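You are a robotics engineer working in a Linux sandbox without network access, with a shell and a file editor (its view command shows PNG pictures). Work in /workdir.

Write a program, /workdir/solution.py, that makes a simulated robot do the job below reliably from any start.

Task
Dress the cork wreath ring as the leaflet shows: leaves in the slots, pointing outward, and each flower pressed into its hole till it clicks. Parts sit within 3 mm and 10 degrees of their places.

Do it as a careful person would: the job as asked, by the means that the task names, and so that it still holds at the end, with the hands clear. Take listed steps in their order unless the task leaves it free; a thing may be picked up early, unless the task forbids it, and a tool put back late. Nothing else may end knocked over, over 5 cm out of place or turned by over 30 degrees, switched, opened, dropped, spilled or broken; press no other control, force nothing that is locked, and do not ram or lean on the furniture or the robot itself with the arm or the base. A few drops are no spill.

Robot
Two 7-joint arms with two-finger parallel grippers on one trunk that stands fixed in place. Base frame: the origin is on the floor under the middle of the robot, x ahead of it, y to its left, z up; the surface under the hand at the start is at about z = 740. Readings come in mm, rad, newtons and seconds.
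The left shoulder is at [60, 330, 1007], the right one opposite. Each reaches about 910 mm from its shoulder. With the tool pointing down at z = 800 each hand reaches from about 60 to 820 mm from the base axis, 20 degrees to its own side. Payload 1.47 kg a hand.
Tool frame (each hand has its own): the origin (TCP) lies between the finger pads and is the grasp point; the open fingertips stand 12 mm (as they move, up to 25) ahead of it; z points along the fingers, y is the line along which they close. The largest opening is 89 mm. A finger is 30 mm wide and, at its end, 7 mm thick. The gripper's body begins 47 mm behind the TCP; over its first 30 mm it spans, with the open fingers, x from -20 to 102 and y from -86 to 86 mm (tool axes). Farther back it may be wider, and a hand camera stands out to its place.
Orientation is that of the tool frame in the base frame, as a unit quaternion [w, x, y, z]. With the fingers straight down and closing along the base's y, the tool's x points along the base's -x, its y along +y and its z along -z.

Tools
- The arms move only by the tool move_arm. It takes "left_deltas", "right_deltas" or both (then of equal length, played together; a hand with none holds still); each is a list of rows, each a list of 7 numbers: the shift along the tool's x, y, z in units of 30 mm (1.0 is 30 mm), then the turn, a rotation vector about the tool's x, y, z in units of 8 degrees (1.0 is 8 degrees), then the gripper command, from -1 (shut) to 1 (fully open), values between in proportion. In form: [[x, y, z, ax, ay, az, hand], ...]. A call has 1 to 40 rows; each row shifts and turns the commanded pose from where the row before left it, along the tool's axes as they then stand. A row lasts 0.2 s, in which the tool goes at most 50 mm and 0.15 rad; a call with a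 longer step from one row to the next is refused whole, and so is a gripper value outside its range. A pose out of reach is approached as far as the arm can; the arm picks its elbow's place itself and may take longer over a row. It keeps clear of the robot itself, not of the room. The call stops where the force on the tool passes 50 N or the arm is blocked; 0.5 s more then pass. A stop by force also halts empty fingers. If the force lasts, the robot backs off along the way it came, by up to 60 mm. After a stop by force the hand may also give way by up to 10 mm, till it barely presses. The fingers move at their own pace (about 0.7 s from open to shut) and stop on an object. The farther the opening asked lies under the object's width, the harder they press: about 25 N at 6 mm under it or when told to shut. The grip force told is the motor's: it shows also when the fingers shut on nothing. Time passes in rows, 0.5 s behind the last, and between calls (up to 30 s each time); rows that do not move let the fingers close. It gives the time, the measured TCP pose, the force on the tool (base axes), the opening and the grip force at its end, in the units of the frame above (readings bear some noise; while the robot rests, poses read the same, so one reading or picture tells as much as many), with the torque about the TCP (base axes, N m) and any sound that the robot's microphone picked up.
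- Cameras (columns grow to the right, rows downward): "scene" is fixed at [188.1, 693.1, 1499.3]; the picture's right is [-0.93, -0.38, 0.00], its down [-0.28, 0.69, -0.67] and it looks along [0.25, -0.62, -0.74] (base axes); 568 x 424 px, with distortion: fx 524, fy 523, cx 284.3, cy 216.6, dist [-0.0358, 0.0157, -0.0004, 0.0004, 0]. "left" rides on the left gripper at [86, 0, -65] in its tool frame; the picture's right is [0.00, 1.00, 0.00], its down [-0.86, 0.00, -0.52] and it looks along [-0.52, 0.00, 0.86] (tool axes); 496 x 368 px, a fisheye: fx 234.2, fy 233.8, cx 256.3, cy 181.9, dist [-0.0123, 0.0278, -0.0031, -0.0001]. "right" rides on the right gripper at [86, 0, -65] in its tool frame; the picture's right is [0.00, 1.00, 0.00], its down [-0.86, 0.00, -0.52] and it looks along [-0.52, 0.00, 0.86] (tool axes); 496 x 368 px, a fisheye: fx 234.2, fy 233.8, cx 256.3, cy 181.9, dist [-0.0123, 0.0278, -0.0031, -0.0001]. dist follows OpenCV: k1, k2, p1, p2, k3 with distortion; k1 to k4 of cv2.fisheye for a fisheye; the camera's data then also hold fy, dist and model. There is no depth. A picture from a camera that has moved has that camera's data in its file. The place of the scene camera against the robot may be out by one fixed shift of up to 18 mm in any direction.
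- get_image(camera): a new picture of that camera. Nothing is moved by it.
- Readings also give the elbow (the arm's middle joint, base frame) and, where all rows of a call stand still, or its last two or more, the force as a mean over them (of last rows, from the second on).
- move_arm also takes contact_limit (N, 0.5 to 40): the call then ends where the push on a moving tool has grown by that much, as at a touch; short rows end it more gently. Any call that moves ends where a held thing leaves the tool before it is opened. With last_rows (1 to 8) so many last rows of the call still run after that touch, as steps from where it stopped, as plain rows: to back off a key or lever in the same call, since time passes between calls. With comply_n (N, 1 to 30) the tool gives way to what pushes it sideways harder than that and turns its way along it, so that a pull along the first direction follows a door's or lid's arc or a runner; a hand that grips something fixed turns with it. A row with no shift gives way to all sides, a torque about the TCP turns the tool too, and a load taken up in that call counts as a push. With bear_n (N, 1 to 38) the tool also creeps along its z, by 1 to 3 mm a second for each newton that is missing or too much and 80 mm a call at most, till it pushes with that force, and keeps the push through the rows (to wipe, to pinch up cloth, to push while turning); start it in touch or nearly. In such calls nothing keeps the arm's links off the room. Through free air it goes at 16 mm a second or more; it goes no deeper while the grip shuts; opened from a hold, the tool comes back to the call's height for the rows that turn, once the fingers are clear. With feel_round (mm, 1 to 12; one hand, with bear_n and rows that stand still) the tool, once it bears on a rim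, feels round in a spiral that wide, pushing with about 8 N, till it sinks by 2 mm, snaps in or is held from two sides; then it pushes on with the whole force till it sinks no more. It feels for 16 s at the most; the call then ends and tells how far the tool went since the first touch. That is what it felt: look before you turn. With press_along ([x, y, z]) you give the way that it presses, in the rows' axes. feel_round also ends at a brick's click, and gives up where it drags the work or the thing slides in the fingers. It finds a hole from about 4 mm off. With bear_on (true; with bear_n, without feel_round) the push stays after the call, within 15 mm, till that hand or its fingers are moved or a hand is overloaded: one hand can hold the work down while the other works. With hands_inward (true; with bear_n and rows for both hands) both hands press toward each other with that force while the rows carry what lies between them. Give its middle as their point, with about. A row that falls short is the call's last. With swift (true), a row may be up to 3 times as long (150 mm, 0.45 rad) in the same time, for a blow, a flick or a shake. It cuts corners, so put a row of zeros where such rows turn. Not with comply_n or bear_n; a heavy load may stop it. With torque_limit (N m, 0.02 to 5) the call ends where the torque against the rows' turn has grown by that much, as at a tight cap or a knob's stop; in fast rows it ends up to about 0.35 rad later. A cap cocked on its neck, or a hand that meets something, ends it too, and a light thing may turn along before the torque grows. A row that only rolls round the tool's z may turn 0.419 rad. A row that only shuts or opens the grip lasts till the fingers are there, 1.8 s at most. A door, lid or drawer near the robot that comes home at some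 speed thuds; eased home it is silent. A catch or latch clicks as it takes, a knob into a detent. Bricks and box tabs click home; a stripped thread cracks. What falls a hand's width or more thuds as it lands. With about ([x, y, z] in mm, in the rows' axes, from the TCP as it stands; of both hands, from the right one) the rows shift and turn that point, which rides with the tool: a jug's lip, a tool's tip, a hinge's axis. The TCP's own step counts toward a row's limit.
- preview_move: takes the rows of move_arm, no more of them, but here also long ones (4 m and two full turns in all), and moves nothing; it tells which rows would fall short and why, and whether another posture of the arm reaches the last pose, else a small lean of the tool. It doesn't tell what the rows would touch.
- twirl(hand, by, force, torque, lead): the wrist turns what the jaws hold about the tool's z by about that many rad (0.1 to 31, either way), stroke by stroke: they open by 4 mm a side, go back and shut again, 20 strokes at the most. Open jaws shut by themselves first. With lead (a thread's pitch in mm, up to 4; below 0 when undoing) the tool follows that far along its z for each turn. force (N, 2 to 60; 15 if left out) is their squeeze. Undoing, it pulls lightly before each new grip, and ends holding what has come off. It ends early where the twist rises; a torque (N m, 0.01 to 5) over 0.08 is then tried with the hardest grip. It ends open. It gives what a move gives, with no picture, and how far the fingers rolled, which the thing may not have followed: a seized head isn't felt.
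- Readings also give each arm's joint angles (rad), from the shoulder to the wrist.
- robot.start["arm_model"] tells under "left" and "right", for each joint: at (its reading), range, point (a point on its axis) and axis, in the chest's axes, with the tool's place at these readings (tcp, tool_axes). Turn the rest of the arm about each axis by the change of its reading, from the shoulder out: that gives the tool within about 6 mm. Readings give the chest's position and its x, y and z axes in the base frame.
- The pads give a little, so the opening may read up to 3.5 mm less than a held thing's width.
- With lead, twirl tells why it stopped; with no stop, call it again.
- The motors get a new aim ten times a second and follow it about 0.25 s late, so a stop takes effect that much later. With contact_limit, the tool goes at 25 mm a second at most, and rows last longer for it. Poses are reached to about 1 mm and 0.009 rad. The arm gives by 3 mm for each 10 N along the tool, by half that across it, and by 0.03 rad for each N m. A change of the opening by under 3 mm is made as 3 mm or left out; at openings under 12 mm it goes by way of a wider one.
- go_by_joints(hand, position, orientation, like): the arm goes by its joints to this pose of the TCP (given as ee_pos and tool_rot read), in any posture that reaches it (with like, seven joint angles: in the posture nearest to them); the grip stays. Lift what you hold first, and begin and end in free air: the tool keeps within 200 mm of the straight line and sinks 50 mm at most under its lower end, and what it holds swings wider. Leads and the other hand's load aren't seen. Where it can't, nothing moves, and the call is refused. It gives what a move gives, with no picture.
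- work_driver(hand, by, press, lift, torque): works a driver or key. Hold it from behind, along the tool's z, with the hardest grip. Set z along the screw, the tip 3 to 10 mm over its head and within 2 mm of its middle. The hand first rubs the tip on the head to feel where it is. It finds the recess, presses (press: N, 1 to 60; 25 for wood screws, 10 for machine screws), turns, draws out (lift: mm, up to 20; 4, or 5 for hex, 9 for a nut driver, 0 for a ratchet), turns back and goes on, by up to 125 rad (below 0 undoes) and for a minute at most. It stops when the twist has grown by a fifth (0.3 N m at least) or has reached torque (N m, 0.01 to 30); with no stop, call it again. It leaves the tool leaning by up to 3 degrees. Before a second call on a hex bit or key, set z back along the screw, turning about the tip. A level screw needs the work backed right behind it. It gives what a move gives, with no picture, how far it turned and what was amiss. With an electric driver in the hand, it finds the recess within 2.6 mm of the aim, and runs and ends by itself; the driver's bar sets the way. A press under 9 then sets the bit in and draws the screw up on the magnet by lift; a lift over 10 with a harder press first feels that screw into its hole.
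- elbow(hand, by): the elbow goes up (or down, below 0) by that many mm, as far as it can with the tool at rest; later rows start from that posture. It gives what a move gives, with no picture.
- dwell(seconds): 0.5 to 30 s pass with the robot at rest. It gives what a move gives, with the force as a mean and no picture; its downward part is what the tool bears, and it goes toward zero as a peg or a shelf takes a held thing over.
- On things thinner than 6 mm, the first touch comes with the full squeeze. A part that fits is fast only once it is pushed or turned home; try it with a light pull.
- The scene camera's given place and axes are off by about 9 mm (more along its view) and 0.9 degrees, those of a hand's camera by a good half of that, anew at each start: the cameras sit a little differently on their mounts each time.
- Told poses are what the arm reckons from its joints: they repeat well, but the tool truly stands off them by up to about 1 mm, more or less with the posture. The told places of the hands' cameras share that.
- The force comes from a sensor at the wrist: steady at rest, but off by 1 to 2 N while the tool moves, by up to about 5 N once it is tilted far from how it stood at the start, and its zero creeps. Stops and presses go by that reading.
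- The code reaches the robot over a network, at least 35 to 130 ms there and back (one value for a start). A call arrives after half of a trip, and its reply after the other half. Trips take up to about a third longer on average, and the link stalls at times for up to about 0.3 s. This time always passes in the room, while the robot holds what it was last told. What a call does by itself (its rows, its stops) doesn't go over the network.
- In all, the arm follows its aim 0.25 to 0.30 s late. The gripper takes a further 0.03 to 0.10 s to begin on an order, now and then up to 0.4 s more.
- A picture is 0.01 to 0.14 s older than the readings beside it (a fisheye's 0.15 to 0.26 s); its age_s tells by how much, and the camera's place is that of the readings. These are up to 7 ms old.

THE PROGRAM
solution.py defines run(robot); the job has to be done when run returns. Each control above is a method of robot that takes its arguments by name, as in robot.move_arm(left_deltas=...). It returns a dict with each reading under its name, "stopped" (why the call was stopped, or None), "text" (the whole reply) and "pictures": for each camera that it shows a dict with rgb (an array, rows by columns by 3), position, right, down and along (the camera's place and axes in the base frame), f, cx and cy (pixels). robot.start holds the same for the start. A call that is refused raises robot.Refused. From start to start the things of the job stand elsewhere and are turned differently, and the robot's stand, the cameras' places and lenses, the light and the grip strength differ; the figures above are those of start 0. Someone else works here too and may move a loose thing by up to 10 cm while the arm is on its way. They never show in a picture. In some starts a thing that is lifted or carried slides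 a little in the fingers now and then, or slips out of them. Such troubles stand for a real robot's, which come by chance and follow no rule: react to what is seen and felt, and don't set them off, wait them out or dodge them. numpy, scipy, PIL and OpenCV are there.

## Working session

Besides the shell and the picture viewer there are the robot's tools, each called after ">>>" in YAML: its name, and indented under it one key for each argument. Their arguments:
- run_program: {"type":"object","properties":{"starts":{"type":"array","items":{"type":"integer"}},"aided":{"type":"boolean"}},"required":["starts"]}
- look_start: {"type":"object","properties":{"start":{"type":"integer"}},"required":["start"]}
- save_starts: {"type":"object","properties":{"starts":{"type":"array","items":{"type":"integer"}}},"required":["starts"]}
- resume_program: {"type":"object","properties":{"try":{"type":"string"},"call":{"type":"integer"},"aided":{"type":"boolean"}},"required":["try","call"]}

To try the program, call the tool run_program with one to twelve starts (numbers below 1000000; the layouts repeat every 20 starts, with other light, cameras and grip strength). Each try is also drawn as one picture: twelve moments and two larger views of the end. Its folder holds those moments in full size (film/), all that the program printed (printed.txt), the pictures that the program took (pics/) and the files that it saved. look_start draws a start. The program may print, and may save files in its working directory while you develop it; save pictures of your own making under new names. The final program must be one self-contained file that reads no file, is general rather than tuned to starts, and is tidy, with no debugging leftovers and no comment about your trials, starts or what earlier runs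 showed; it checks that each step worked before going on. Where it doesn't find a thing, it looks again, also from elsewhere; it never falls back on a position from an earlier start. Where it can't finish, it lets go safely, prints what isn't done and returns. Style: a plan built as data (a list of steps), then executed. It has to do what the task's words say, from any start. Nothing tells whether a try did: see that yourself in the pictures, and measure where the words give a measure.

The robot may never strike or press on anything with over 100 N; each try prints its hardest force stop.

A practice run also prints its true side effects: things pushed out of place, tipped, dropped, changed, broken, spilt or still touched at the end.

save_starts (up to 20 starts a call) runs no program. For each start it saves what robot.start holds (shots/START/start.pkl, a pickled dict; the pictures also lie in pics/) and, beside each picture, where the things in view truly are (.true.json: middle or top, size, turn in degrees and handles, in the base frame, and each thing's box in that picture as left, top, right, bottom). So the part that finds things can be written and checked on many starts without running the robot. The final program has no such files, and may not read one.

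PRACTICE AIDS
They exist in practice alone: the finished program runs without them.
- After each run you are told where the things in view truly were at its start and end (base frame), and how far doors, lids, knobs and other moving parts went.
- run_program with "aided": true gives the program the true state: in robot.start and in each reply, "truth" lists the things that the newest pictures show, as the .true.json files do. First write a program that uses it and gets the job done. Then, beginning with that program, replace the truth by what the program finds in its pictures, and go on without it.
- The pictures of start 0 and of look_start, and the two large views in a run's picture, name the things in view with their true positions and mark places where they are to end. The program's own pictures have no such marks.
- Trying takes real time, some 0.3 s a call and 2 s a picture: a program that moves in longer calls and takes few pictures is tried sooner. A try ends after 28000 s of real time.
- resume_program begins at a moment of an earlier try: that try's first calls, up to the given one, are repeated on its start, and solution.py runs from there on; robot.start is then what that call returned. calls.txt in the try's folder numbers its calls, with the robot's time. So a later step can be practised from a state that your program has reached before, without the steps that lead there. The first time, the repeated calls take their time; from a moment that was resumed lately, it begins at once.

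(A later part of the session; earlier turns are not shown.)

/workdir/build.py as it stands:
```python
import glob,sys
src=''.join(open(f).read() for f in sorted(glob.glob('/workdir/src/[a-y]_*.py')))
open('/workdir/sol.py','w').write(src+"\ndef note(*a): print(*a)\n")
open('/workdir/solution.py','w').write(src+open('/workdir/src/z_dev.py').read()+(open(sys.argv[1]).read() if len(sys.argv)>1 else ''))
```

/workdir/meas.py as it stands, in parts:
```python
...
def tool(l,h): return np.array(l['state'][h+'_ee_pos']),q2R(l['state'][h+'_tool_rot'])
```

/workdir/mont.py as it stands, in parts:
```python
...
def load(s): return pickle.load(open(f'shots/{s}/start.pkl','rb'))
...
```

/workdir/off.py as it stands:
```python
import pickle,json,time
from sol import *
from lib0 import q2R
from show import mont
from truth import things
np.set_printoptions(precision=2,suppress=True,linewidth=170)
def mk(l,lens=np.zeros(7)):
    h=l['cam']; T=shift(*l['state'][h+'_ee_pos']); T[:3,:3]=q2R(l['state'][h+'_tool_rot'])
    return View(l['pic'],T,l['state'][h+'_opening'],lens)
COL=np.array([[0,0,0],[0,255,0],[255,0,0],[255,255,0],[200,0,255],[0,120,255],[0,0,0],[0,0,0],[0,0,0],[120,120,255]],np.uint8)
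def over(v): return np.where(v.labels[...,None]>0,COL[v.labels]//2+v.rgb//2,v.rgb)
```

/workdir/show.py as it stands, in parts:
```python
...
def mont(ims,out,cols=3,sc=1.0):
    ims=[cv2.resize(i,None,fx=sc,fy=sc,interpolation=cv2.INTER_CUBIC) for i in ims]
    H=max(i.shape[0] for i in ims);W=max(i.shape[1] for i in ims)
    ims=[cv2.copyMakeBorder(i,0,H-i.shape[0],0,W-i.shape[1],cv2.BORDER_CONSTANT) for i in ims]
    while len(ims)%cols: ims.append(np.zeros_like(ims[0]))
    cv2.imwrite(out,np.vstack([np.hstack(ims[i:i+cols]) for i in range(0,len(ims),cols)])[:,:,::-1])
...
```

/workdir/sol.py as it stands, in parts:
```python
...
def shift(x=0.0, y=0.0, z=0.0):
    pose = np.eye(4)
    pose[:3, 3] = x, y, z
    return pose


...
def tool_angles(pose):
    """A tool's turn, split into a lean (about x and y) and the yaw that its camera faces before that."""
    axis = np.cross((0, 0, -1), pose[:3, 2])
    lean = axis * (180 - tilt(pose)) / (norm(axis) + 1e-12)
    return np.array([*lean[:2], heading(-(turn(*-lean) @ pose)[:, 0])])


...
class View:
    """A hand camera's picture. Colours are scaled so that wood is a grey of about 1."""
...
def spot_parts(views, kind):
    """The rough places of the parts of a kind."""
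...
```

>>> run_program:
  starts: [1001,2004,3005,4006,5007,6009,7013,8017,9018,10003,11000,12015]

```text
start 1001: the program ran to its end; ended at 1531 s after 1044 calls; force stops 0; side effects: none; picture: runs/030_start1001/film.png
truly, at the start (base frame, mm): cork wreath ring middle [413.0, 34.0, 757.0], turned -97.0 degrees; leaf pick middle [296.0, 386.0, 759.0], turned 25.0 degrees; leaf pick middle [309.0, 282.0, 759.0], turned -92.0 degrees; leaf pick middle [264.0, 483.0, 747.0], turned 159.0 degrees; leaf pick middle [553.0, 467.0, 747.0], turned 7.0 degrees; leaf pick middle [433.0, 384.0, 759.0], turned -92.0 degrees; leaf pick middle [429.0, 278.0, 759.0], turned -92.0 degrees; leaf pick middle [493.0, 382.0, 759.0], turned -92.0 degrees; leaf pick middle [489.0, 275.0, 759.0], turned -92.0 degrees; paper rose middle [286.0, -466.0, 765.0], turned 82.0 degrees; paper poppy middle [496.0, -198.0, 769.0], turned -42.0 degrees; paper dahlia middle [385.0, -446.0, 765.0], turned -87.0 degrees; paper poppy middle [442.0, -356.0, 769.0], turned 38.0 degrees; paper rose middle [293.0, -373.0, 762.0], turned 97.0 degrees; paper dahlia middle [432.0, -282.0, 769.0], turned 118.0 degrees; paper poppy middle [476.0, -443.0, 765.0], turned -75.0 degrees
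truly, at the end (base frame, mm): cork wreath ring middle [412.0, 34.0, 757.0], turned -96.0 degrees; leaf pick middle [481.0, -88.0, 765.0], turned -60.0 degrees; leaf pick middle [342.0, 156.0, 765.0], turned 120.0 degrees; leaf pick middle [317.0, -70.0, 765.0], turned -132.0 degrees; leaf pick middle [396.0, -105.0, 765.0], turned -97.0 degrees; leaf pick middle [507.0, 137.0, 765.0], turned 47.0 degrees; leaf pick middle [549.0, 62.0, 765.0], turned 12.0 degrees; leaf pick middle [427.0, 173.0, 765.0], turned 84.0 degrees; leaf pick middle [539.0, -24.0, 765.0], turned -24.0 degrees; paper rose middle [225.0, -509.0, 756.0], turned 159.0 degrees; paper poppy middle [483.0, -31.0, 775.0], turned 10.0 degrees; paper dahlia middle [431.0, -61.0, 775.0], turned -71.0 degrees; paper poppy middle [452.0, 122.0, 775.0], turned 56.0 degrees; paper rose middle [340.0, 99.0, 775.0], turned -167.0 degrees; paper dahlia middle [496.0, 82.0, 775.0], turned -116.0 degrees; paper poppy middle [372.0, -54.0, 775.0], turned -94.0 degrees
put: the rose is no longer where it was
put: no rose could be taken
put: no rose could be taken
put: no rose could be taken
put: no rose could be taken
put: no rose could be taken
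put: no rose could be taken
Not done: rose in hole 1

start 2004: the program ran to its end; ended at 1283 s after 832 calls; force stops 0; side effects: none; picture: runs/030_start2004/film.png
truly, at the start (base frame, mm): cork wreath ring middle [480.0, 85.0, 757.0], turned -157.0 degrees; leaf pick middle [350.0, 453.0, 759.0], turned -12.0 degrees; leaf pick middle [306.0, 358.0, 751.0], turned 73.0 degrees; leaf pick middle [387.0, 545.0, 747.0], turned 145.0 degrees; leaf pick middle [613.0, 387.0, 747.0], turned 54.0 degrees; leaf pick middle [485.0, 450.0, 759.0], turned -90.0 degrees; leaf pick middle [485.0, 343.0, 759.0], turned -90.0 degrees; leaf pick middle [545.0, 450.0, 759.0], turned -90.0 degrees; leaf pick middle [545.0, 343.0, 759.0], turned -90.0 degrees; paper rose middle [380.0, -325.0, 769.0], turned -90.0 degrees; paper poppy middle [530.0, -175.0, 769.0], turned -50.0 degrees; paper dahlia middle [306.0, -259.0, 765.0], turned -160.0 degrees; paper poppy middle [385.0, -394.0, 765.0], turned -90.0 degrees; paper rose middle [305.0, -184.0, 765.0], turned -105.0 degrees; paper dahlia middle [306.0, -355.0, 765.0], turned 91.0 degrees; paper poppy middle [518.0, -384.0, 756.0], turned 27.0 degrees
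truly, at the end (base frame, mm): cork wreath ring middle [464.0, 75.0, 757.0], turned -158.0 degrees; leaf pick middle [555.0, -32.0, 765.0], turned -50.0 degrees; leaf pick middle [390.0, -44.0, 765.0], turned -121.0 degrees; leaf pick middle [474.0, -65.0, 765.0], turned -86.0 degrees; leaf pick middle [334.0, 23.0, 765.0], turned -158.0 degrees; leaf pick middle [540.0, 194.0, 765.0], turned 58.0 degrees; leaf pick middle [328.0, 110.0, 765.0], turned 165.0 degrees; leaf pick middle [595.0, 128.0, 765.0], turned 22.0 degrees; leaf pick middle [600.0, 42.0, 765.0], turned -13.0 degrees; paper rose middle [488.0, 169.0, 775.0], turned 66.0 degrees; paper poppy middle [561.0, 82.0, 775.0], turned -141.0 degrees; paper dahlia middle [390.0, 13.0, 775.0], turned -34.0 degrees; paper poppy middle [368.0, 69.0, 775.0], turned 29.0 degrees; paper rose middle [500.0, -15.0, 775.0], turned -138.0 degrees; paper dahlia middle [546.0, 24.0, 775.0], turned -21.0 degrees; paper poppy middle [441.0, -19.0, 775.0], turned -69.0 degrees
The wreath is dressed.

start 3005: the program ran to its end; ended at 1134 s after 759 calls; force stops 0; side effects: none; picture: runs/030_start3005/film.png
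truly, at the start (base frame, mm): cork wreath ring middle [464.0, 18.0, 757.0], turned 116.0 degrees; leaf pick middle [365.0, 400.0, 759.0], turned -90.0 degrees; leaf pick middle [365.0, 293.0, 759.0], turned -90.0 degrees; leaf pick middle [619.0, 281.0, 747.0], turned -22.0 degrees; leaf pick middle [308.0, 407.0, 747.0], turned -97.0 degrees; leaf pick middle [485.0, 400.0, 759.0], turned -90.0 degrees; leaf pick middle [485.0, 293.0, 759.0], turned -90.0 degrees; leaf pick middle [574.0, 413.0, 754.0], turned 149.0 degrees; leaf pick middle [545.0, 293.0, 759.0], turned -90.0 degrees; paper rose middle [322.0, -381.0, 756.0], turned -83.0 degrees; paper poppy middle [530.0, -225.0, 769.0], turned -50.0 degrees; paper dahlia middle [305.0, -307.0, 765.0], turned -115.0 degrees; paper poppy middle [358.0, -469.0, 765.0], turned 109.0 degrees; paper rose middle [380.0, -225.0, 769.0], turned 70.0 degrees; paper dahlia middle [455.0, -300.0, 769.0], turned 110.0 degrees; paper poppy middle [549.0, -433.0, 756.0], turned -149.0 degrees
truly, at the end (base frame, mm): cork wreath ring middle [467.0, 24.0, 757.0], turned 117.0 degrees; leaf pick middle [530.0, -101.0, 765.0], turned -64.0 degrees; leaf pick middle [341.0, 87.0, 765.0], turned 153.0 degrees; leaf pick middle [368.0, -76.0, 765.0], turned -135.0 degrees; leaf pick middle [445.0, -115.0, 765.0], turned -99.0 degrees; leaf pick middle [592.0, -40.0, 765.0], turned -27.0 degrees; leaf pick middle [403.0, 149.0, 765.0], turned 117.0 degrees; leaf pick middle [328.0, 1.0, 765.0], turned -171.0 degrees; leaf pick middle [488.0, 162.0, 765.0], turned 81.0 degrees; paper rose middle [380.0, -20.0, 775.0], turned 52.0 degrees; paper poppy middle [451.0, 120.0, 775.0], turned -46.0 degrees; paper dahlia middle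 [423.0, -63.0, 775.0], turned -151.0 degrees; paper poppy middle [482.0, -72.0, 775.0], turned 137.0 degrees; paper rose middle [511.0, 110.0, 775.0], turned -163.0 degrees; paper dahlia middle [535.0, -45.0, 775.0], turned -170.0 degrees; paper poppy middle [371.0, 39.0, 775.0], turned -134.0 degrees
The wreath is dressed.

start 4006: the program ran to its end; ended at 1265 s after 793 calls; force stops 0; side effects: none; picture: runs/030_start4006/film.png
truly, at the start (base frame, mm): cork wreath ring middle [645.0, 19.0, 757.0], turned 3.0 degrees; leaf pick middle [465.0, 350.0, 759.0], turned -90.0 degrees; leaf pick middle [427.0, 202.0, 754.0], turned -80.0 degrees; leaf pick middle [457.0, 452.0, 747.0], turned 95.0 degrees; leaf pick middle [525.0, 243.0, 759.0], turned -90.0 degrees; leaf pick middle [585.0, 350.0, 759.0], turned -90.0 degrees; leaf pick middle [585.0, 243.0, 759.0], turned -90.0 degrees; leaf pick middle [632.0, 463.0, 751.0], turned 132.0 degrees; leaf pick middle [645.0, 243.0, 759.0], turned -90.0 degrees; paper rose middle [407.0, -257.0, 765.0], turned -13.0 degrees; paper poppy middle [649.0, -257.0, 769.0], turned -51.0 degrees; paper dahlia middle [497.0, -328.0, 769.0], turned -11.0 degrees; paper poppy middle [405.0, -417.0, 765.0], turned 53.0 degrees; paper rose middle [484.0, -517.0, 765.0], turned 69.0 degrees; paper dahlia middle [572.0, -330.0, 769.0], turned 109.0 degrees; paper poppy middle [615.0, -490.0, 765.0], turned -89.0 degrees
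truly, at the end (base frame, mm): cork wreath ring middle [528.0, 30.0, 757.0], turned 1.0 degrees; leaf pick middle [483.0, 163.0, 765.0], turned 109.0 degrees; leaf pick middle [414.0, 111.0, 765.0], turned 145.0 degrees; leaf pick middle [387.0, 28.0, 765.0], turned -179.0 degrees; leaf pick middle [570.0, 164.0, 765.0], turned 73.0 degrees; leaf pick middle [643.0, -50.0, 765.0], turned -34.0 degrees; leaf pick middle [416.0, -55.0, 765.0], turned -143.0 degrees; paper rose middle [473.0, -49.0, 775.0], turned -73.0 degrees; paper poppy middle [584.0, 109.0, 775.0], turned 114.0 degrees; paper dahlia middle [436.0, -2.0, 775.0], turned 106.0 degrees; paper poppy middle [621.0, 1.0, 775.0], turned -28.0 degrees; paper rose middle [587.0, -48.0, 775.0], turned -33.0 degrees; paper poppy middle [436.0, 58.0, 775.0], turned 10.0 degrees; paper dahlia middle [470.0, 107.0, 775.0], turned -140.0 degrees; paper rose middle [527.0, 127.0, 775.0], turned 85.0 degrees; flower head board middle [572.0, -330.0, 749.0], turned -91.0 degrees
The wreath is dressed.

start 5007: the program ran to its end; ended at 1143 s after 763 calls; force stops 0; side effects: none; picture: runs/030_start5007/film.png
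truly, at the start (base frame, mm): cork wreath ring middle [567.0, 56.0, 757.0], turned -69.0 degrees; leaf pick middle [465.0, 450.0, 759.0], turned -90.0 degrees; leaf pick middle [465.0, 343.0, 759.0], turned -90.0 degrees; leaf pick middle [545.0, 529.0, 747.0], turned -10.0 degrees; leaf pick middle [396.0, 443.0, 747.0], turned 154.0 degrees; leaf pick middle [585.0, 450.0, 759.0], turned -90.0 degrees; leaf pick middle [585.0, 343.0, 759.0], turned -90.0 degrees; leaf pick middle [674.0, 488.0, 754.0], turned 145.0 degrees; leaf pick middle [645.0, 343.0, 759.0], turned -90.0 degrees; paper rose middle [406.0, -181.0, 765.0], turned 91.0 degrees; paper poppy middle [630.0, -175.0, 769.0], turned -50.0 degrees; paper dahlia middle [425.0, -257.0, 765.0], turned -151.0 degrees; paper poppy middle [555.0, -325.0, 769.0], turned 30.0 degrees; paper rose middle [480.0, -175.0, 769.0], turned 70.0 degrees; paper dahlia middle [555.0, -250.0, 769.0], turned 110.0 degrees; paper poppy middle [610.0, -419.0, 765.0], turned -45.0 degrees
truly, at the end (base frame, mm): cork wreath ring middle [525.0, 41.0, 757.0], turned -70.0 degrees; leaf pick middle [641.0, -38.0, 765.0], turned -34.0 degrees; leaf pick middle [478.0, 173.0, 765.0], turned 110.0 degrees; leaf pick middle [409.0, 120.0, 765.0], turned 145.0 degrees; leaf pick middle [486.0, -94.0, 765.0], turned -106.0 degrees; leaf pick middle [565.0, 176.0, 765.0], turned 73.0 degrees; leaf pick middle [665.0, 46.0, 765.0], turned 2.0 degrees; leaf pick middle [572.0, -91.0, 765.0], turned -70.0 degrees; leaf pick middle [636.0, 127.0, 765.0], turned 37.0 degrees; paper rose middle [470.0, -39.0, 775.0], turned 17.0 degrees; paper poppy middle [522.0, 138.0, 775.0], turned 62.0 degrees; paper dahlia middle [465.0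, 118.0, 775.0], turned 43.0 degrees; paper poppy middle [618.0, 14.0, 775.0], turned -21.0 degrees; paper rose middle [616.0, 74.0, 775.0], turned -4.0 degrees; paper dahlia middle [579.0, 121.0, 775.0], turned -121.0 degrees; paper poppy middle [528.0, -56.0, 775.0], turned -38.0 degrees
The wreath is dressed.

start 6009: the program ran to its end; ended at 1131 s after 735 calls; force stops 0; side effects: none; picture: runs/030_start6009/film.png
truly, at the start (base frame, mm): cork wreath ring middle [523.0, 90.0, 757.0], turned -174.0 degrees; leaf pick middle [365.0, 450.0, 759.0], turned -90.0 degrees; leaf pick middle [365.0, 343.0, 759.0], turned -90.0 degrees; leaf pick middle [297.0, 504.0, 747.0], turned 132.0 degrees; leaf pick middle [425.0, 343.0, 759.0], turned -90.0 degrees; leaf pick middle [485.0, 450.0, 759.0], turned -90.0 degrees; leaf pick middle [485.0, 343.0, 759.0], turned -90.0 degrees; leaf pick middle [573.0, 467.0, 754.0], turned -140.0 degrees; leaf pick middle [615.0, 286.0, 751.0], turned -95.0 degrees; paper rose middle [322.0, -287.0, 765.0], turned 12.0 degrees; paper poppy middle [467.0, -411.0, 765.0], turned -122.0 degrees; paper dahlia middle [426.0, -245.0, 769.0], turned 0.0 degrees; paper poppy middle [512.0, -306.0, 769.0], turned 40.0 degrees; paper rose middle [413.0, -171.0, 769.0], turned 80.0 degrees; paper dahlia middle [500.0, -232.0, 769.0], turned 120.0 degrees; paper poppy middle [560.0, -389.0, 765.0], turned 117.0 degrees
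truly, at the end (base frame, mm): cork wreath ring middle [499.0, 71.0, 757.0], turned -173.0 degrees; leaf pick middle [602.0, 167.0, 765.0], turned 43.0 degrees; leaf pick middle [621.0, 3.0, 765.0], turned -29.0 degrees; leaf pick middle [471.0, -66.0, 765.0], turned -101.0 degrees; leaf pick middle [558.0, -56.0, 765.0], turned -64.0 degrees; leaf pick middle [638.0, 88.0, 765.0], turned 7.0 degrees; leaf pick middle [377.0, 140.0, 765.0], turned 150.0 degrees; leaf pick middle [360.0, 55.0, 765.0], turned -174.0 degrees; leaf pick middle [395.0, -24.0, 765.0], turned -137.0 degrees; paper rose middle [510.0, -25.0, 775.0], turned -6.0 degrees; paper poppy middle [404.0, 91.0, 775.0], turned -18.0 degrees; paper dahlia middle [564.0, 0.0, 775.0], turned 18.0 degrees; paper poppy middle [594.0, 52.0, 775.0], turned -20.0 degrees; paper rose middle [433.0, 143.0, 775.0], turned 101.0 degrees; paper poppy middle [451.0, -13.0, 775.0], turned 78.0 degrees; paper dahlia middle [411.0, 31.0, 775.0], turned 115.0 degrees
The wreath is dressed.

start 7013: the program ran to its end; ended at 1591 s after 1008 calls; force stops 0; side effects: none; picture: runs/030_start7013/film.png
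truly, at the start (base frame, mm): cork wreath ring middle [531.0, -52.0, 757.0], turned 9.0 degrees; leaf pick middle [404.0, 306.0, 759.0], turned -82.0 degrees; leaf pick middle [419.0, 200.0, 759.0], turned -82.0 degrees; leaf pick middle [474.0, 423.0, 747.0], turned -138.0 degrees; leaf pick middle [479.0, 208.0, 759.0], turned -82.0 degrees; leaf pick middle [540.0, 443.0, 751.0], turned 67.0 degrees; leaf pick middle [538.0, 216.0, 759.0], turned -82.0 degrees; leaf pick middle [583.0, 331.0, 759.0], turned -82.0 degrees; leaf pick middle [597.0, 225.0, 759.0], turned -82.0 degrees; paper rose middle [361.0, -381.0, 765.0], turned -80.0 degrees; paper poppy middle [580.0, -275.0, 769.0], turned -50.0 degrees; paper dahlia middle [359.0, -515.0, 765.0], turned 14.0 degrees; paper poppy middle [357.0, -270.0, 765.0], turned 156.0 degrees; paper rose middle [430.0, -275.0, 769.0], turned 70.0 degrees; paper dahlia middle [477.0, -513.0, 765.0], turned -32.0 degrees; paper poppy middle [574.0, -483.0, 756.0], turned -5.0 degrees
truly, at the end (base frame, mm): cork wreath ring middle [508.0, -27.0, 757.0], turned 9.0 degrees; leaf pick middle [383.0, 36.0, 765.0], turned 153.0 degrees; leaf pick middle [445.0, 98.0, 765.0], turned 117.0 degrees; leaf pick middle [369.0, -49.0, 765.0], turned -171.0 degrees; leaf pick middle [633.0, -91.0, 765.0], turned -27.0 degrees; leaf pick middle [409.0, -127.0, 765.0], turned -135.0 degrees; leaf pick middle [531.0, 111.0, 765.0], turned 80.0 degrees; leaf pick middle [608.0, 71.0, 765.0], turned 44.0 degrees; leaf pick middle [647.0, -7.0, 765.0], turned 7.0 degrees; paper rose middle [464.0, -114.0, 775.0], turned -102.0 degrees; paper poppy middle [553.0, 59.0, 775.0], turned 94.0 degrees; paper dahlia middle [440.0,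 41.0, 775.0], turned 100.0 degrees; paper poppy middle [604.0, -43.0, 775.0], turned 50.0 degrees; paper rose middle [493.0, 69.0, 775.0], turned 74.0 degrees; paper dahlia middle [422.0, -71.0, 775.0], turned 125.0 degrees; paper poppy middle [413.0, -12.0, 775.0], turned -13.0 degrees
put: the leaf does not go into slot 7
The wreath is dressed.

start 8017: the program ran to its end; ended at 1306 s after 850 calls; force stops 0; side effects: none; picture: runs/030_start8017/film.png
truly, at the start (base frame, mm): cork wreath ring middle [580.0, 50.0, 757.0], turned 161.0 degrees; leaf pick middle [455.0, 424.0, 759.0], turned -85.0 degrees; leaf pick middle [465.0, 318.0, 759.0], turned -85.0 degrees; leaf pick middle [521.0, 527.0, 747.0], turned 2.0 degrees; leaf pick middle [400.0, 329.0, 753.0], turned 81.0 degrees; leaf pick middle [575.0, 436.0, 759.0], turned -85.0 degrees; leaf pick middle [585.0, 329.0, 759.0], turned -85.0 degrees; leaf pick middle [662.0, 474.0, 754.0], turned -137.0 degrees; leaf pick middle [645.0, 335.0, 759.0], turned -85.0 degrees; paper rose middle [446.0, -383.0, 756.0], turned 170.0 degrees; paper poppy middle [689.0, -165.0, 756.0], turned -151.0 degrees; paper dahlia middle [480.0, -250.0, 769.0], turned -10.0 degrees; paper poppy middle [551.0, -395.0, 765.0], turned 126.0 degrees; paper rose middle [480.0, -175.0, 769.0], turned 70.0 degrees; paper dahlia middle [555.0, -250.0, 769.0], turned 110.0 degrees; paper poppy middle [689.0, -356.0, 756.0], turned -155.0 degrees
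truly, at the end (base frame, mm): cork wreath ring middle [501.0, 23.0, 757.0], turned 160.0 degrees; leaf pick middle [581.0, -92.0, 765.0], turned -54.0 degrees; leaf pick middle [423.0, 139.0, 765.0], turned 122.0 degrees; leaf pick middle [366.0, -16.0, 765.0], turned -164.0 degrees; leaf pick middle [416.0, -89.0, 765.0], turned -127.0 degrees; leaf pick middle [370.0, 71.0, 765.0], turned 159.0 degrees; leaf pick middle [636.0, 63.0, 765.0], turned 17.0 degrees; leaf pick middle [498.0, -117.0, 765.0], turned -90.0 degrees; leaf pick middle [634.0, -23.0, 765.0], turned -17.0 degrees; paper rose middle [469.0, -68.0, 775.0], turned 45.0 degrees; paper poppy middle [421.0, -32.0, 775.0], turned 149.0 degrees; paper dahlia middle [529.0, -70.0, 775.0], turned -19.0 degrees; paper poppy middle [578.0, -36.0, 775.0], turned 22.0 degrees; paper rose middle [474.0, 116.0, 775.0], turned -150.0 degrees; paper dahlia middle [598.0, 20.0, 775.0], turned 14.0 degrees; paper poppy middle [425.0, 82.0, 775.0], turned 77.0 degrees
The wreath is dressed.

start 9018: the program ran to its end; ended at 1192 s after 760 calls; force stops 0; side effects: none; picture: runs/030_start9018/film.png
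truly, at the start (base frame, mm): cork wreath ring middle [464.0, 45.0, 757.0], turned -74.0 degrees; leaf pick middle [299.0, 455.0, 751.0], turned 80.0 degrees; leaf pick middle [365.0, 342.0, 759.0], turned -90.0 degrees; leaf pick middle [618.0, 276.0, 747.0], turned -36.0 degrees; leaf pick middle [503.0, 540.0, 747.0], turned 23.0 degrees; leaf pick middle [485.0, 449.0, 759.0], turned -90.0 degrees; leaf pick middle [485.0, 342.0, 759.0], turned -90.0 degrees; leaf pick middle [545.0, 449.0, 759.0], turned -90.0 degrees; leaf pick middle [545.0, 342.0, 759.0], turned -90.0 degrees; paper rose middle [322.0, -328.0, 756.0], turned 99.0 degrees; paper poppy middle [530.0, -175.0, 769.0], turned -50.0 degrees; paper dahlia middle [380.0, -250.0, 769.0], turned -10.0 degrees; paper poppy middle [490.0, -385.0, 765.0], turned -85.0 degrees; paper rose middle [380.0, -175.0, 769.0], turned 70.0 degrees; paper dahlia middle [455.0, -250.0, 769.0], turned 110.0 degrees; paper poppy middle [364.0, -419.0, 765.0], turned -30.0 degrees
truly, at the end (base frame, mm): cork wreath ring middle [465.0, 48.0, 757.0], turned -72.0 degrees; leaf pick middle [420.0, -85.0, 765.0], turned -109.0 degrees; leaf pick middle [422.0, 182.0, 765.0], turned 108.0 degrees; leaf pick middle [507.0, -85.0, 765.0], turned -72.0 degrees; leaf pick middle [352.0, 131.0, 765.0], turned 144.0 degrees; leaf pick middle [577.0, -35.0, 765.0], turned -37.0 degrees; leaf pick middle [509.0, 181.0, 765.0], turned 72.0 degrees; leaf pick middle [605.0, 47.0, 765.0], turned 0.0 degrees; leaf pick middle [579.0, 129.0, 765.0], turned 34.0 degrees; paper rose middle [407.0, -30.0, 775.0], turned 58.0 degrees; paper poppy middle [465.0, 145.0, 775.0], turned 103.0 degrees; paper dahlia middle [408.0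, 127.0, 775.0], turned 21.0 degrees; paper poppy middle [557.0, 18.0, 775.0], turned -23.0 degrees; paper rose middle [557.0, 78.0, 775.0], turned -21.0 degrees; paper dahlia middle [522.0, 126.0, 775.0], turned -178.0 degrees; paper poppy middle [464.0, -49.0, 775.0], turned -25.0 degrees
The wreath is dressed.

start 10003: the program ran to its end; ended at 1164 s after 753 calls; force stops 0; side effects: none; picture: runs/030_start10003/film.png
truly, at the start (base frame, mm): cork wreath ring middle [456.0, -20.0, 757.0], turned 24.0 degrees; leaf pick middle [365.0, 350.0, 759.0], turned -90.0 degrees; leaf pick middle [365.0, 243.0, 759.0], turned -90.0 degrees; leaf pick middle [425.0, 389.0, 759.0], turned -48.0 degrees; leaf pick middle [298.0, 330.0, 747.0], turned -128.0 degrees; leaf pick middle [485.0, 350.0, 759.0], turned -90.0 degrees; leaf pick middle [485.0, 243.0, 759.0], turned -90.0 degrees; leaf pick middle [574.0, 315.0, 754.0], turned 154.0 degrees; leaf pick middle [545.0, 243.0, 759.0], turned -90.0 degrees; paper rose middle [311.0, -491.0, 765.0], turned -87.0 degrees; paper poppy middle [583.0, -359.0, 756.0], turned 29.0 degrees; paper dahlia middle [321.0, -405.0, 756.0], turned -117.0 degrees; paper poppy middle [455.0, -425.0, 769.0], turned 30.0 degrees; paper rose middle [380.0, -275.0, 769.0], turned 70.0 degrees; paper dahlia middle [402.0, -509.0, 765.0], turned -103.0 degrees; paper poppy middle [530.0, -425.0, 769.0], turned 150.0 degrees
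truly, at the end (base frame, mm): cork wreath ring middle [460.0, -18.0, 757.0], turned 25.0 degrees; leaf pick middle [364.0, 84.0, 765.0], turned 134.0 degrees; leaf pick middle [442.0, 121.0, 765.0], turned 98.0 degrees; leaf pick middle [323.0, 8.0, 765.0], turned 170.0 degrees; leaf pick middle [333.0, -78.0, 765.0], turned -155.0 degrees; leaf pick middle [598.0, -44.0, 765.0], turned -11.0 degrees; leaf pick middle [527.0, 105.0, 765.0], turned 62.0 degrees; leaf pick middle [393.0, -141.0, 765.0], turned -119.0 degrees; leaf pick middle [587.0, 42.0, 765.0], turned 25.0 degrees; paper rose middle [419.0, 70.0, 775.0], turned -21.0 degrees; paper poppy middle [364.0, -30.0, 775.0], turned 1.0 degrees; paper dahlia middle [390.0, -85.0, 775.0], turned 168.0 degrees; paper poppy middle [478.0, 77.0, 775.0], turned 44.0 degrees; paper rose middle [546.0, -65.0, 775.0], turned 106.0 degrees; paper dahlia middle [375.0, 28.0, 775.0], turned -1.0 degrees; paper poppy middle [557.0, -6.0, 775.0], turned -108.0 degrees
The wreath is dressed.

start 11000: the program ran to its end; ended at 1258 s after 858 calls; force stops 0; side effects: none; picture: runs/030_start11000/film.png
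truly, at the start (base frame, mm): cork wreath ring middle [405.0, -29.0, 757.0], turned -19.0 degrees; leaf pick middle [315.0, 350.0, 759.0], turned -90.0 degrees; leaf pick middle [293.0, 219.0, 759.0], turned -46.0 degrees; leaf pick middle [517.0, 406.0, 754.0], turned -70.0 degrees; leaf pick middle [375.0, 243.0, 759.0], turned -90.0 degrees; leaf pick middle [435.0, 350.0, 759.0], turned -90.0 degrees; leaf pick middle [435.0, 243.0, 759.0], turned -90.0 degrees; leaf pick middle [568.0, 266.0, 751.0], turned -89.0 degrees; leaf pick middle [510.0, 233.0, 759.0], turned -177.0 degrees; paper rose middle [276.0, -360.0, 765.0], turned 29.0 degrees; paper poppy middle [538.0, -252.0, 756.0], turned 81.0 degrees; paper dahlia middle [387.0, -512.0, 765.0], turned 149.0 degrees; paper poppy middle [273.0, -518.0, 765.0], turned -143.0 degrees; paper rose middle [273.0, -258.0, 756.0], turned -140.0 degrees; paper dahlia middle [405.0, -350.0, 769.0], turned 110.0 degrees; paper poppy middle [480.0, -425.0, 769.0], turned 150.0 degrees
truly, at the end (base frame, mm): cork wreath ring middle [404.0, -23.0, 757.0], turned -17.0 degrees; leaf pick middle [403.0, 117.0, 765.0], turned 91.0 degrees; leaf pick middle [488.0, -136.0, 765.0], turned -54.0 degrees; leaf pick middle [538.0, -65.0, 765.0], turned -18.0 degrees; leaf pick middle [538.0, 21.0, 765.0], turned 17.0 degrees; leaf pick middle [271.0, -68.0, 765.0], turned -161.0 degrees; leaf pick middle [271.0, 19.0, 765.0], turned 162.0 degrees; paper rose middle [435.0, -115.0, 775.0], turned 53.0 degrees; paper poppy middle [484.0, -80.0, 775.0], turned -60.0 degrees; paper dahlia middle [307.0, -24.0, 775.0], turned -80.0 degrees; paper poppy middle [325.0, 33.0, 775.0], turned -33.0 degrees; paper rose middle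 [327.0, -81.0, 775.0], turned -1.0 degrees; paper dahlia middle [374.0, 69.0, 775.0], turned 133.0 degrees; paper poppy middle [482.0, 35.0, 775.0], turned -78.0 degrees; paper dahlia middle [501.0, -22.0, 775.0], turned -87.0 degrees; paper rose middle [433.0, 69.0, 775.0], turned 179.0 degrees
The wreath is dressed.

start 12015: the program ran to its end; ended at 1196 s after 802 calls; force stops 0; side effects: none; picture: runs/030_start12015/film.png
truly, at the start (base frame, mm): cork wreath ring middle [536.0, -79.0, 757.0], turned 24.0 degrees; leaf pick middle [415.0, 300.0, 759.0], turned -90.0 degrees; leaf pick middle [330.0, 153.0, 751.0], turned -109.0 degrees; leaf pick middle [355.0, 381.0, 747.0], turned 150.0 degrees; leaf pick middle [355.0, 273.0, 747.0], turned -122.0 degrees; leaf pick middle [535.0, 300.0, 759.0], turned -90.0 degrees; leaf pick middle [535.0, 193.0, 759.0], turned -90.0 degrees; leaf pick middle [595.0, 300.0, 759.0], turned -90.0 degrees; leaf pick middle [624.0, 160.0, 754.0], turned 146.0 degrees; paper rose middle [414.0, -568.0, 765.0], turned 139.0 degrees; paper poppy middle [580.0, -325.0, 769.0], turned -50.0 degrees; paper dahlia middle [372.0, -489.0, 756.0], turned 125.0 degrees; paper poppy middle [588.0, -565.0, 765.0], turned -4.0 degrees; paper rose middle [430.0, -325.0, 769.0], turned 70.0 degrees; paper dahlia middle [505.0, -400.0, 769.0], turned 110.0 degrees; paper poppy middle [580.0, -475.0, 769.0], turned 150.0 degrees
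truly, at the end (base frame, mm): cork wreath ring middle [505.0, -56.0, 757.0], turned 23.0 degrees; leaf pick middle [494.0, 84.0, 765.0], turned 94.0 degrees; leaf pick middle [375.0, -109.0, 765.0], turned -158.0 degrees; leaf pick middle [431.0, -175.0, 765.0], turned -121.0 degrees; leaf pick middle [368.0, -23.0, 765.0], turned 166.0 degrees; leaf pick middle [634.0, -3.0, 765.0], turned 22.0 degrees; leaf pick middle [578.0, 64.0, 765.0], turned 57.0 degrees; leaf pick middle [641.0, -88.0, 765.0], turned -14.0 degrees; leaf pick middle [413.0, 51.0, 765.0], turned 131.0 degrees; paper rose middle [482.0, -150.0, 775.0], turned 144.0 degrees; paper poppy middle [527.0, 39.0, 775.0], turned -51.0 degrees; paper dahlia middle [431.0, -119.0, 775.0], turned 76.0 degrees; paper poppy middle [408.0, -63.0, 775.0], turned 130.0 degrees; paper rose middle [467.0, 34.0, 775.0], turned 105.0 degrees; paper dahlia middle [578.0, 7.0, 775.0], turned 86.0 degrees; paper poppy middle [601.0, -48.0, 775.0], turned -112.0 degrees
The wreath is dressed.
```

```bash
cd /workdir; ls runs/030_start1001/pics | wc -l; ls runs/030_start1001/pics | tail -24 | tr '\n' ' '; grep -n get_image runs/030_start1001/calls.txt | sed -n '85,125p' | cut -c1-60 | tr '\n' ';'; head -c 600 runs/030_start1001/pics/$(ls runs/030_start1001/pics | grep json | tail -1)
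```

```text
408
923_right.json 923_right.png 936_right.json 936_right.png 945_right.json 945_right.png 946_right.json 946_right.png 949_right.json 949_right.png 952_right.json 952_right.png 955_right.json 955_right.png 958_right.json 958_right.png 962_right.json 962_right.png 980_right.json 980_right.png 986_right.json 986_right.png 992_right.json 992_right.png 490:490 720.9 s get_image;493:493 723.7 s get_image;496:496 726.5 s get_image;501:501 735.1 s get_image;504:504 738.0 s get_image;507:507 743.9 s get_image;510:510 746.9 s get_image;513:513 749.7 s get_image;518:518 760.5 s get_image;521:521 762.9 s get_image;524:524 765.4 s get_image;528:528 770.1 s get_image;541:541 787.7 s get_image;551:551 807.3 s get_image;554:554 809.8 s get_image;557:557 812.4 s get_image;561:561 817.0 s get_image;578:578 843.6 s get_image;581:581 847.4 s get_image;584:584 849.9 s get_image;588:588 855.0 s get_image;601:601 875.4 s get_image;612:612 895.5 s get_image;615:615 899.2 s get_image;618:618 903.3 s get_image;621:621 908.1 s get_image;624:624 910.8 s get_image;629:629 918.7 s get_image;632:632 922.2 s get_image;635:635 926.9 s get_image;638:638 931.1 s get_image;643:643 939.0 s get_image;646:646 945.4 s get_image;649:649 948.3 s get_image;652:652 954.2 s get_image;655:655 957.2 s get_image;658:658 960.0 s get_image;663:663 968.5 s get_image;666:666 971.3 s get_image;669:669 977.1 s get_image;672:672 981.5 s get_image;{"position": [458.5, 183.8, 858.7], "right": [0.9432, 0.3321, 0.0013], "down": [0.2131, -0.6085, 0.7644], "along": [0.2547, -0.7208, -0.6448], "f": 234.2, "cx": 256.3, "cy": 181.9, "fy": 233.8, "dist": [-0.0123, 0.0278, -0.0031, -0.0001], "model": "fisheye", "age_s": 0.239}
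```

View /workdir/runs/030_start1001/film.png

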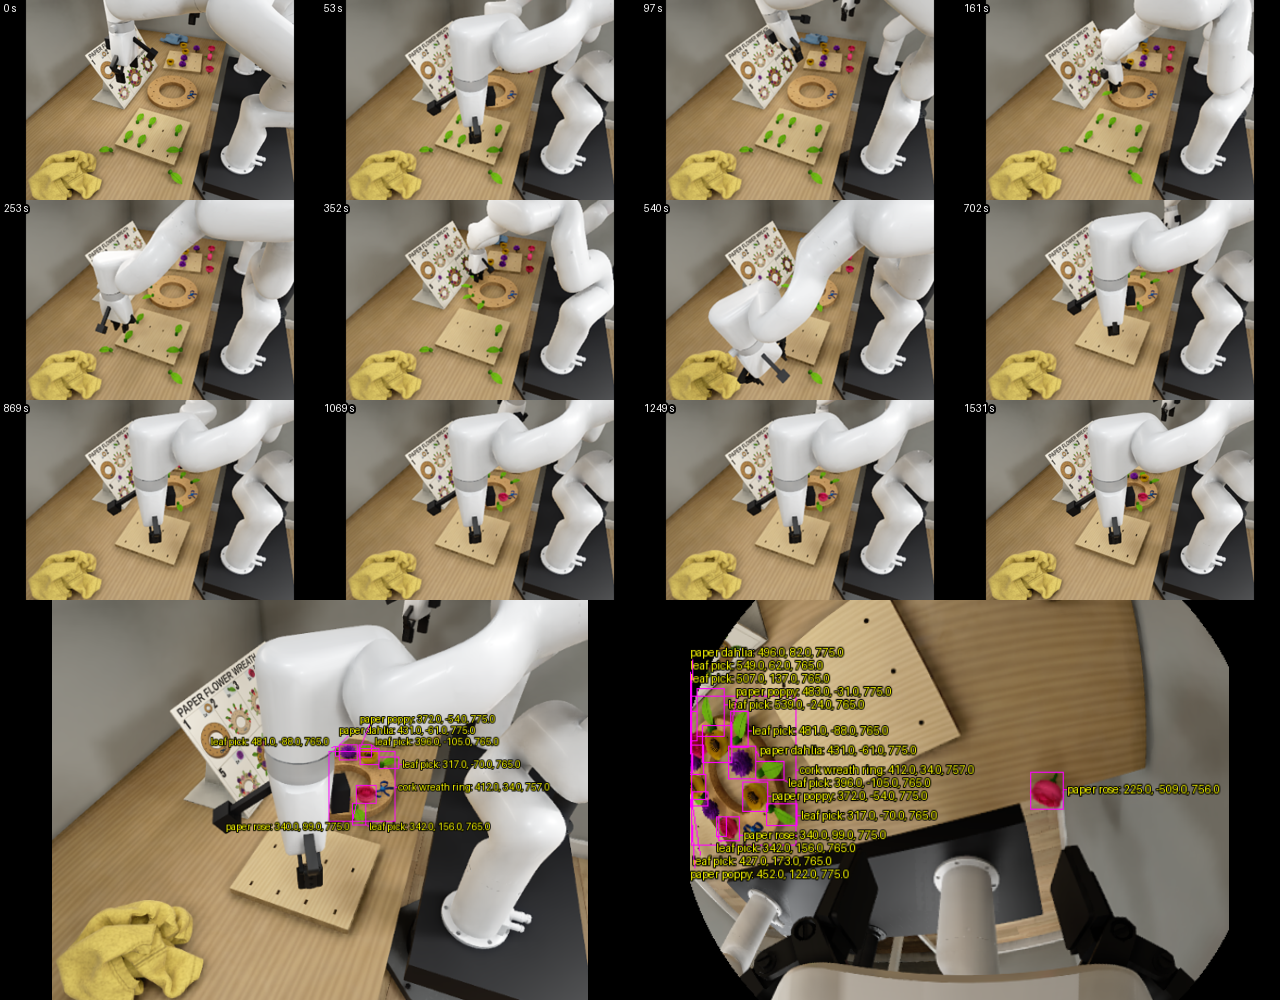

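```bash
cd /workdir; python3 build.py; cat > pv.py <<'E'
from off import *
import glob,os
from PIL import Image
def PV(run,call,opening=89):
    f=[f for f in glob.glob(f'runs/{run}/pics/{call:03d}_*.png')][0]
    p=json.load(open(f[:-4]+'.json')); p['rgb']=np.array(Image.open(f).convert('RGB'))
    cam=shift(*p['position']); cam[:3,:3]=np.array([p['right'],p['down'],p['along']]).T
    m=shift(86,0,-65); m[:3,:3]=np.array([[0,1,0],[-0.8572,0,-0.515],[-0.515,0,0.8572]]).T
    return View(p,cam@inv(m),opening,np.zeros(7))
def calls(run): return sorted(int(os.path.basename(f).split('_')[0]) for f in glob.glob(f'runs/{run}/pics/*.png') if 'scene' not in f and not os.path.basename(f).startswith('000'))
E
cat > t56.py <<'E'
from pv import *
run='030_start1001'
cs=calls(run)
for c in cs:
    if 600<c<720:
        v=PV(run,c); print(c,v.tool[:3,3].round(),tool_angles(v.tool).round())
E
python3 t56.py
```

```text
602 [ 286. -492.  869.] [   3.   14. -161.]
605 [ 338. -367.  870.] [   3.   14. -161.]
608 [ 220. -303.  869.] [   3.   14. -161.]
612 [ 282. -375.  810.] [  -2.   15. -174.]
630 [ 443. -418.  869.] [   0.    1. -178.]
633 [ 530. -314.  869.] [   0.    0. -178.]
636 [ 436. -217.  869.] [   0.    0. -178.]
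640 [ 499. -317.  829.] [ -1. -36. 178.]
654 [340.  99. 827.] [ -15.   10. -122.]
665 [408.  33. 999.] [ -8. -12. 146.]
668 [ 410.  -77. 1059.] [ -6. -24. 166.]
671 [ 450. -327. 1060.] [   0.  -20. -180.]
674 [ 409. -367. 1060.] [ 16.  11. -56.]
677 [ 449. -137. 1059.] [ 14.  14. -44.]
683 [ 410.  142. 1060.] [   9.  -23. -158.]
686 [ 450.  393. 1061.] [   3.  -20. -171.]
689 [ 410.  432. 1060.] [-18.   8.  67.]
692 [ 450.  202. 1061.] [-16.  12.  52.]
697 [ 409.   32. 1000.] [-13.   8.  60.]
700 [ 380.   92. 1060.] [  16.  -12. -127.]
703 [ 400.  331. 1060.] [ 17.  10. -60.]
706 [ 470.  451. 1061.] [-11. -16. 147.]
709 [ 420.  231. 1060.] [-19.   5.  75.]
712 [ 460.   61. 1060.] [-9. 18. 26.]
718 [ 380.  -28. 1060.] [-14. -13. 133.]
```

```bash
cd /workdir; cat > t56.py <<'E'
from pv import *
run='030_start1001'
cs=calls(run)
print(' '.join(f"{c}:{PV(run,c).tool[:2,3].round().astype(int).tolist()}" for c in cs if 400<c<602))
vs=[PV(run,c) for c in (668,671,674,677,683,686,689,692)]
for k in ('rose','poppy','dahlia'): print(k,spot_parts(vs,k))
ims=[v.rgb for v in vs[:4]]+[PV(run,c).rgb for c in (718,721,724,727,730) if c in cs]
mont(ims,'v/m.png',3)
E
python3 t56.py
```

```text
407:[397, -75] 412:[384, 557] 415:[261, 504] 418:[301, 376] 422:[292, 469] 440:[431, 277] 443:[508, 388] 446:[405, 476] 450:[466, 411] 495:[347, -36] 502:[335, -48] 506:[409, 31] 507:[409, 31] 510:[409, 31] 513:[181, -524] 516:[310, -487] 519:[286, -354] 523:[292, -470] 530:[409, 31] 533:[380, -29] 536:[400, -269] 539:[470, -389] 542:[420, -168] 545:[460, 2] 550:[380, 91] 553:[400, 331] 557:[470, 451] 560:[420, 231] 563:[460, 62] 568:[280, -311] 571:[304, -179] 574:[175, -141] 578:[262, -203] 592:[504, 23]
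rose [array([332.5,  95. , 774. ]), array([ 227.5, -495. ,  774. ]), array([507.5,  20. , 774. ])]
poppy [array([ 477.5, -445. ,  774. ]), array([ 440. , -357.5,  774. ]), array([ 497.5, -197.5,  774. ])]
dahlia [array([ 385. , -442.5,  774. ]), array([ 430. , -282.5,  774. ]), array([ 420. , -207.5,  774. ])]
```

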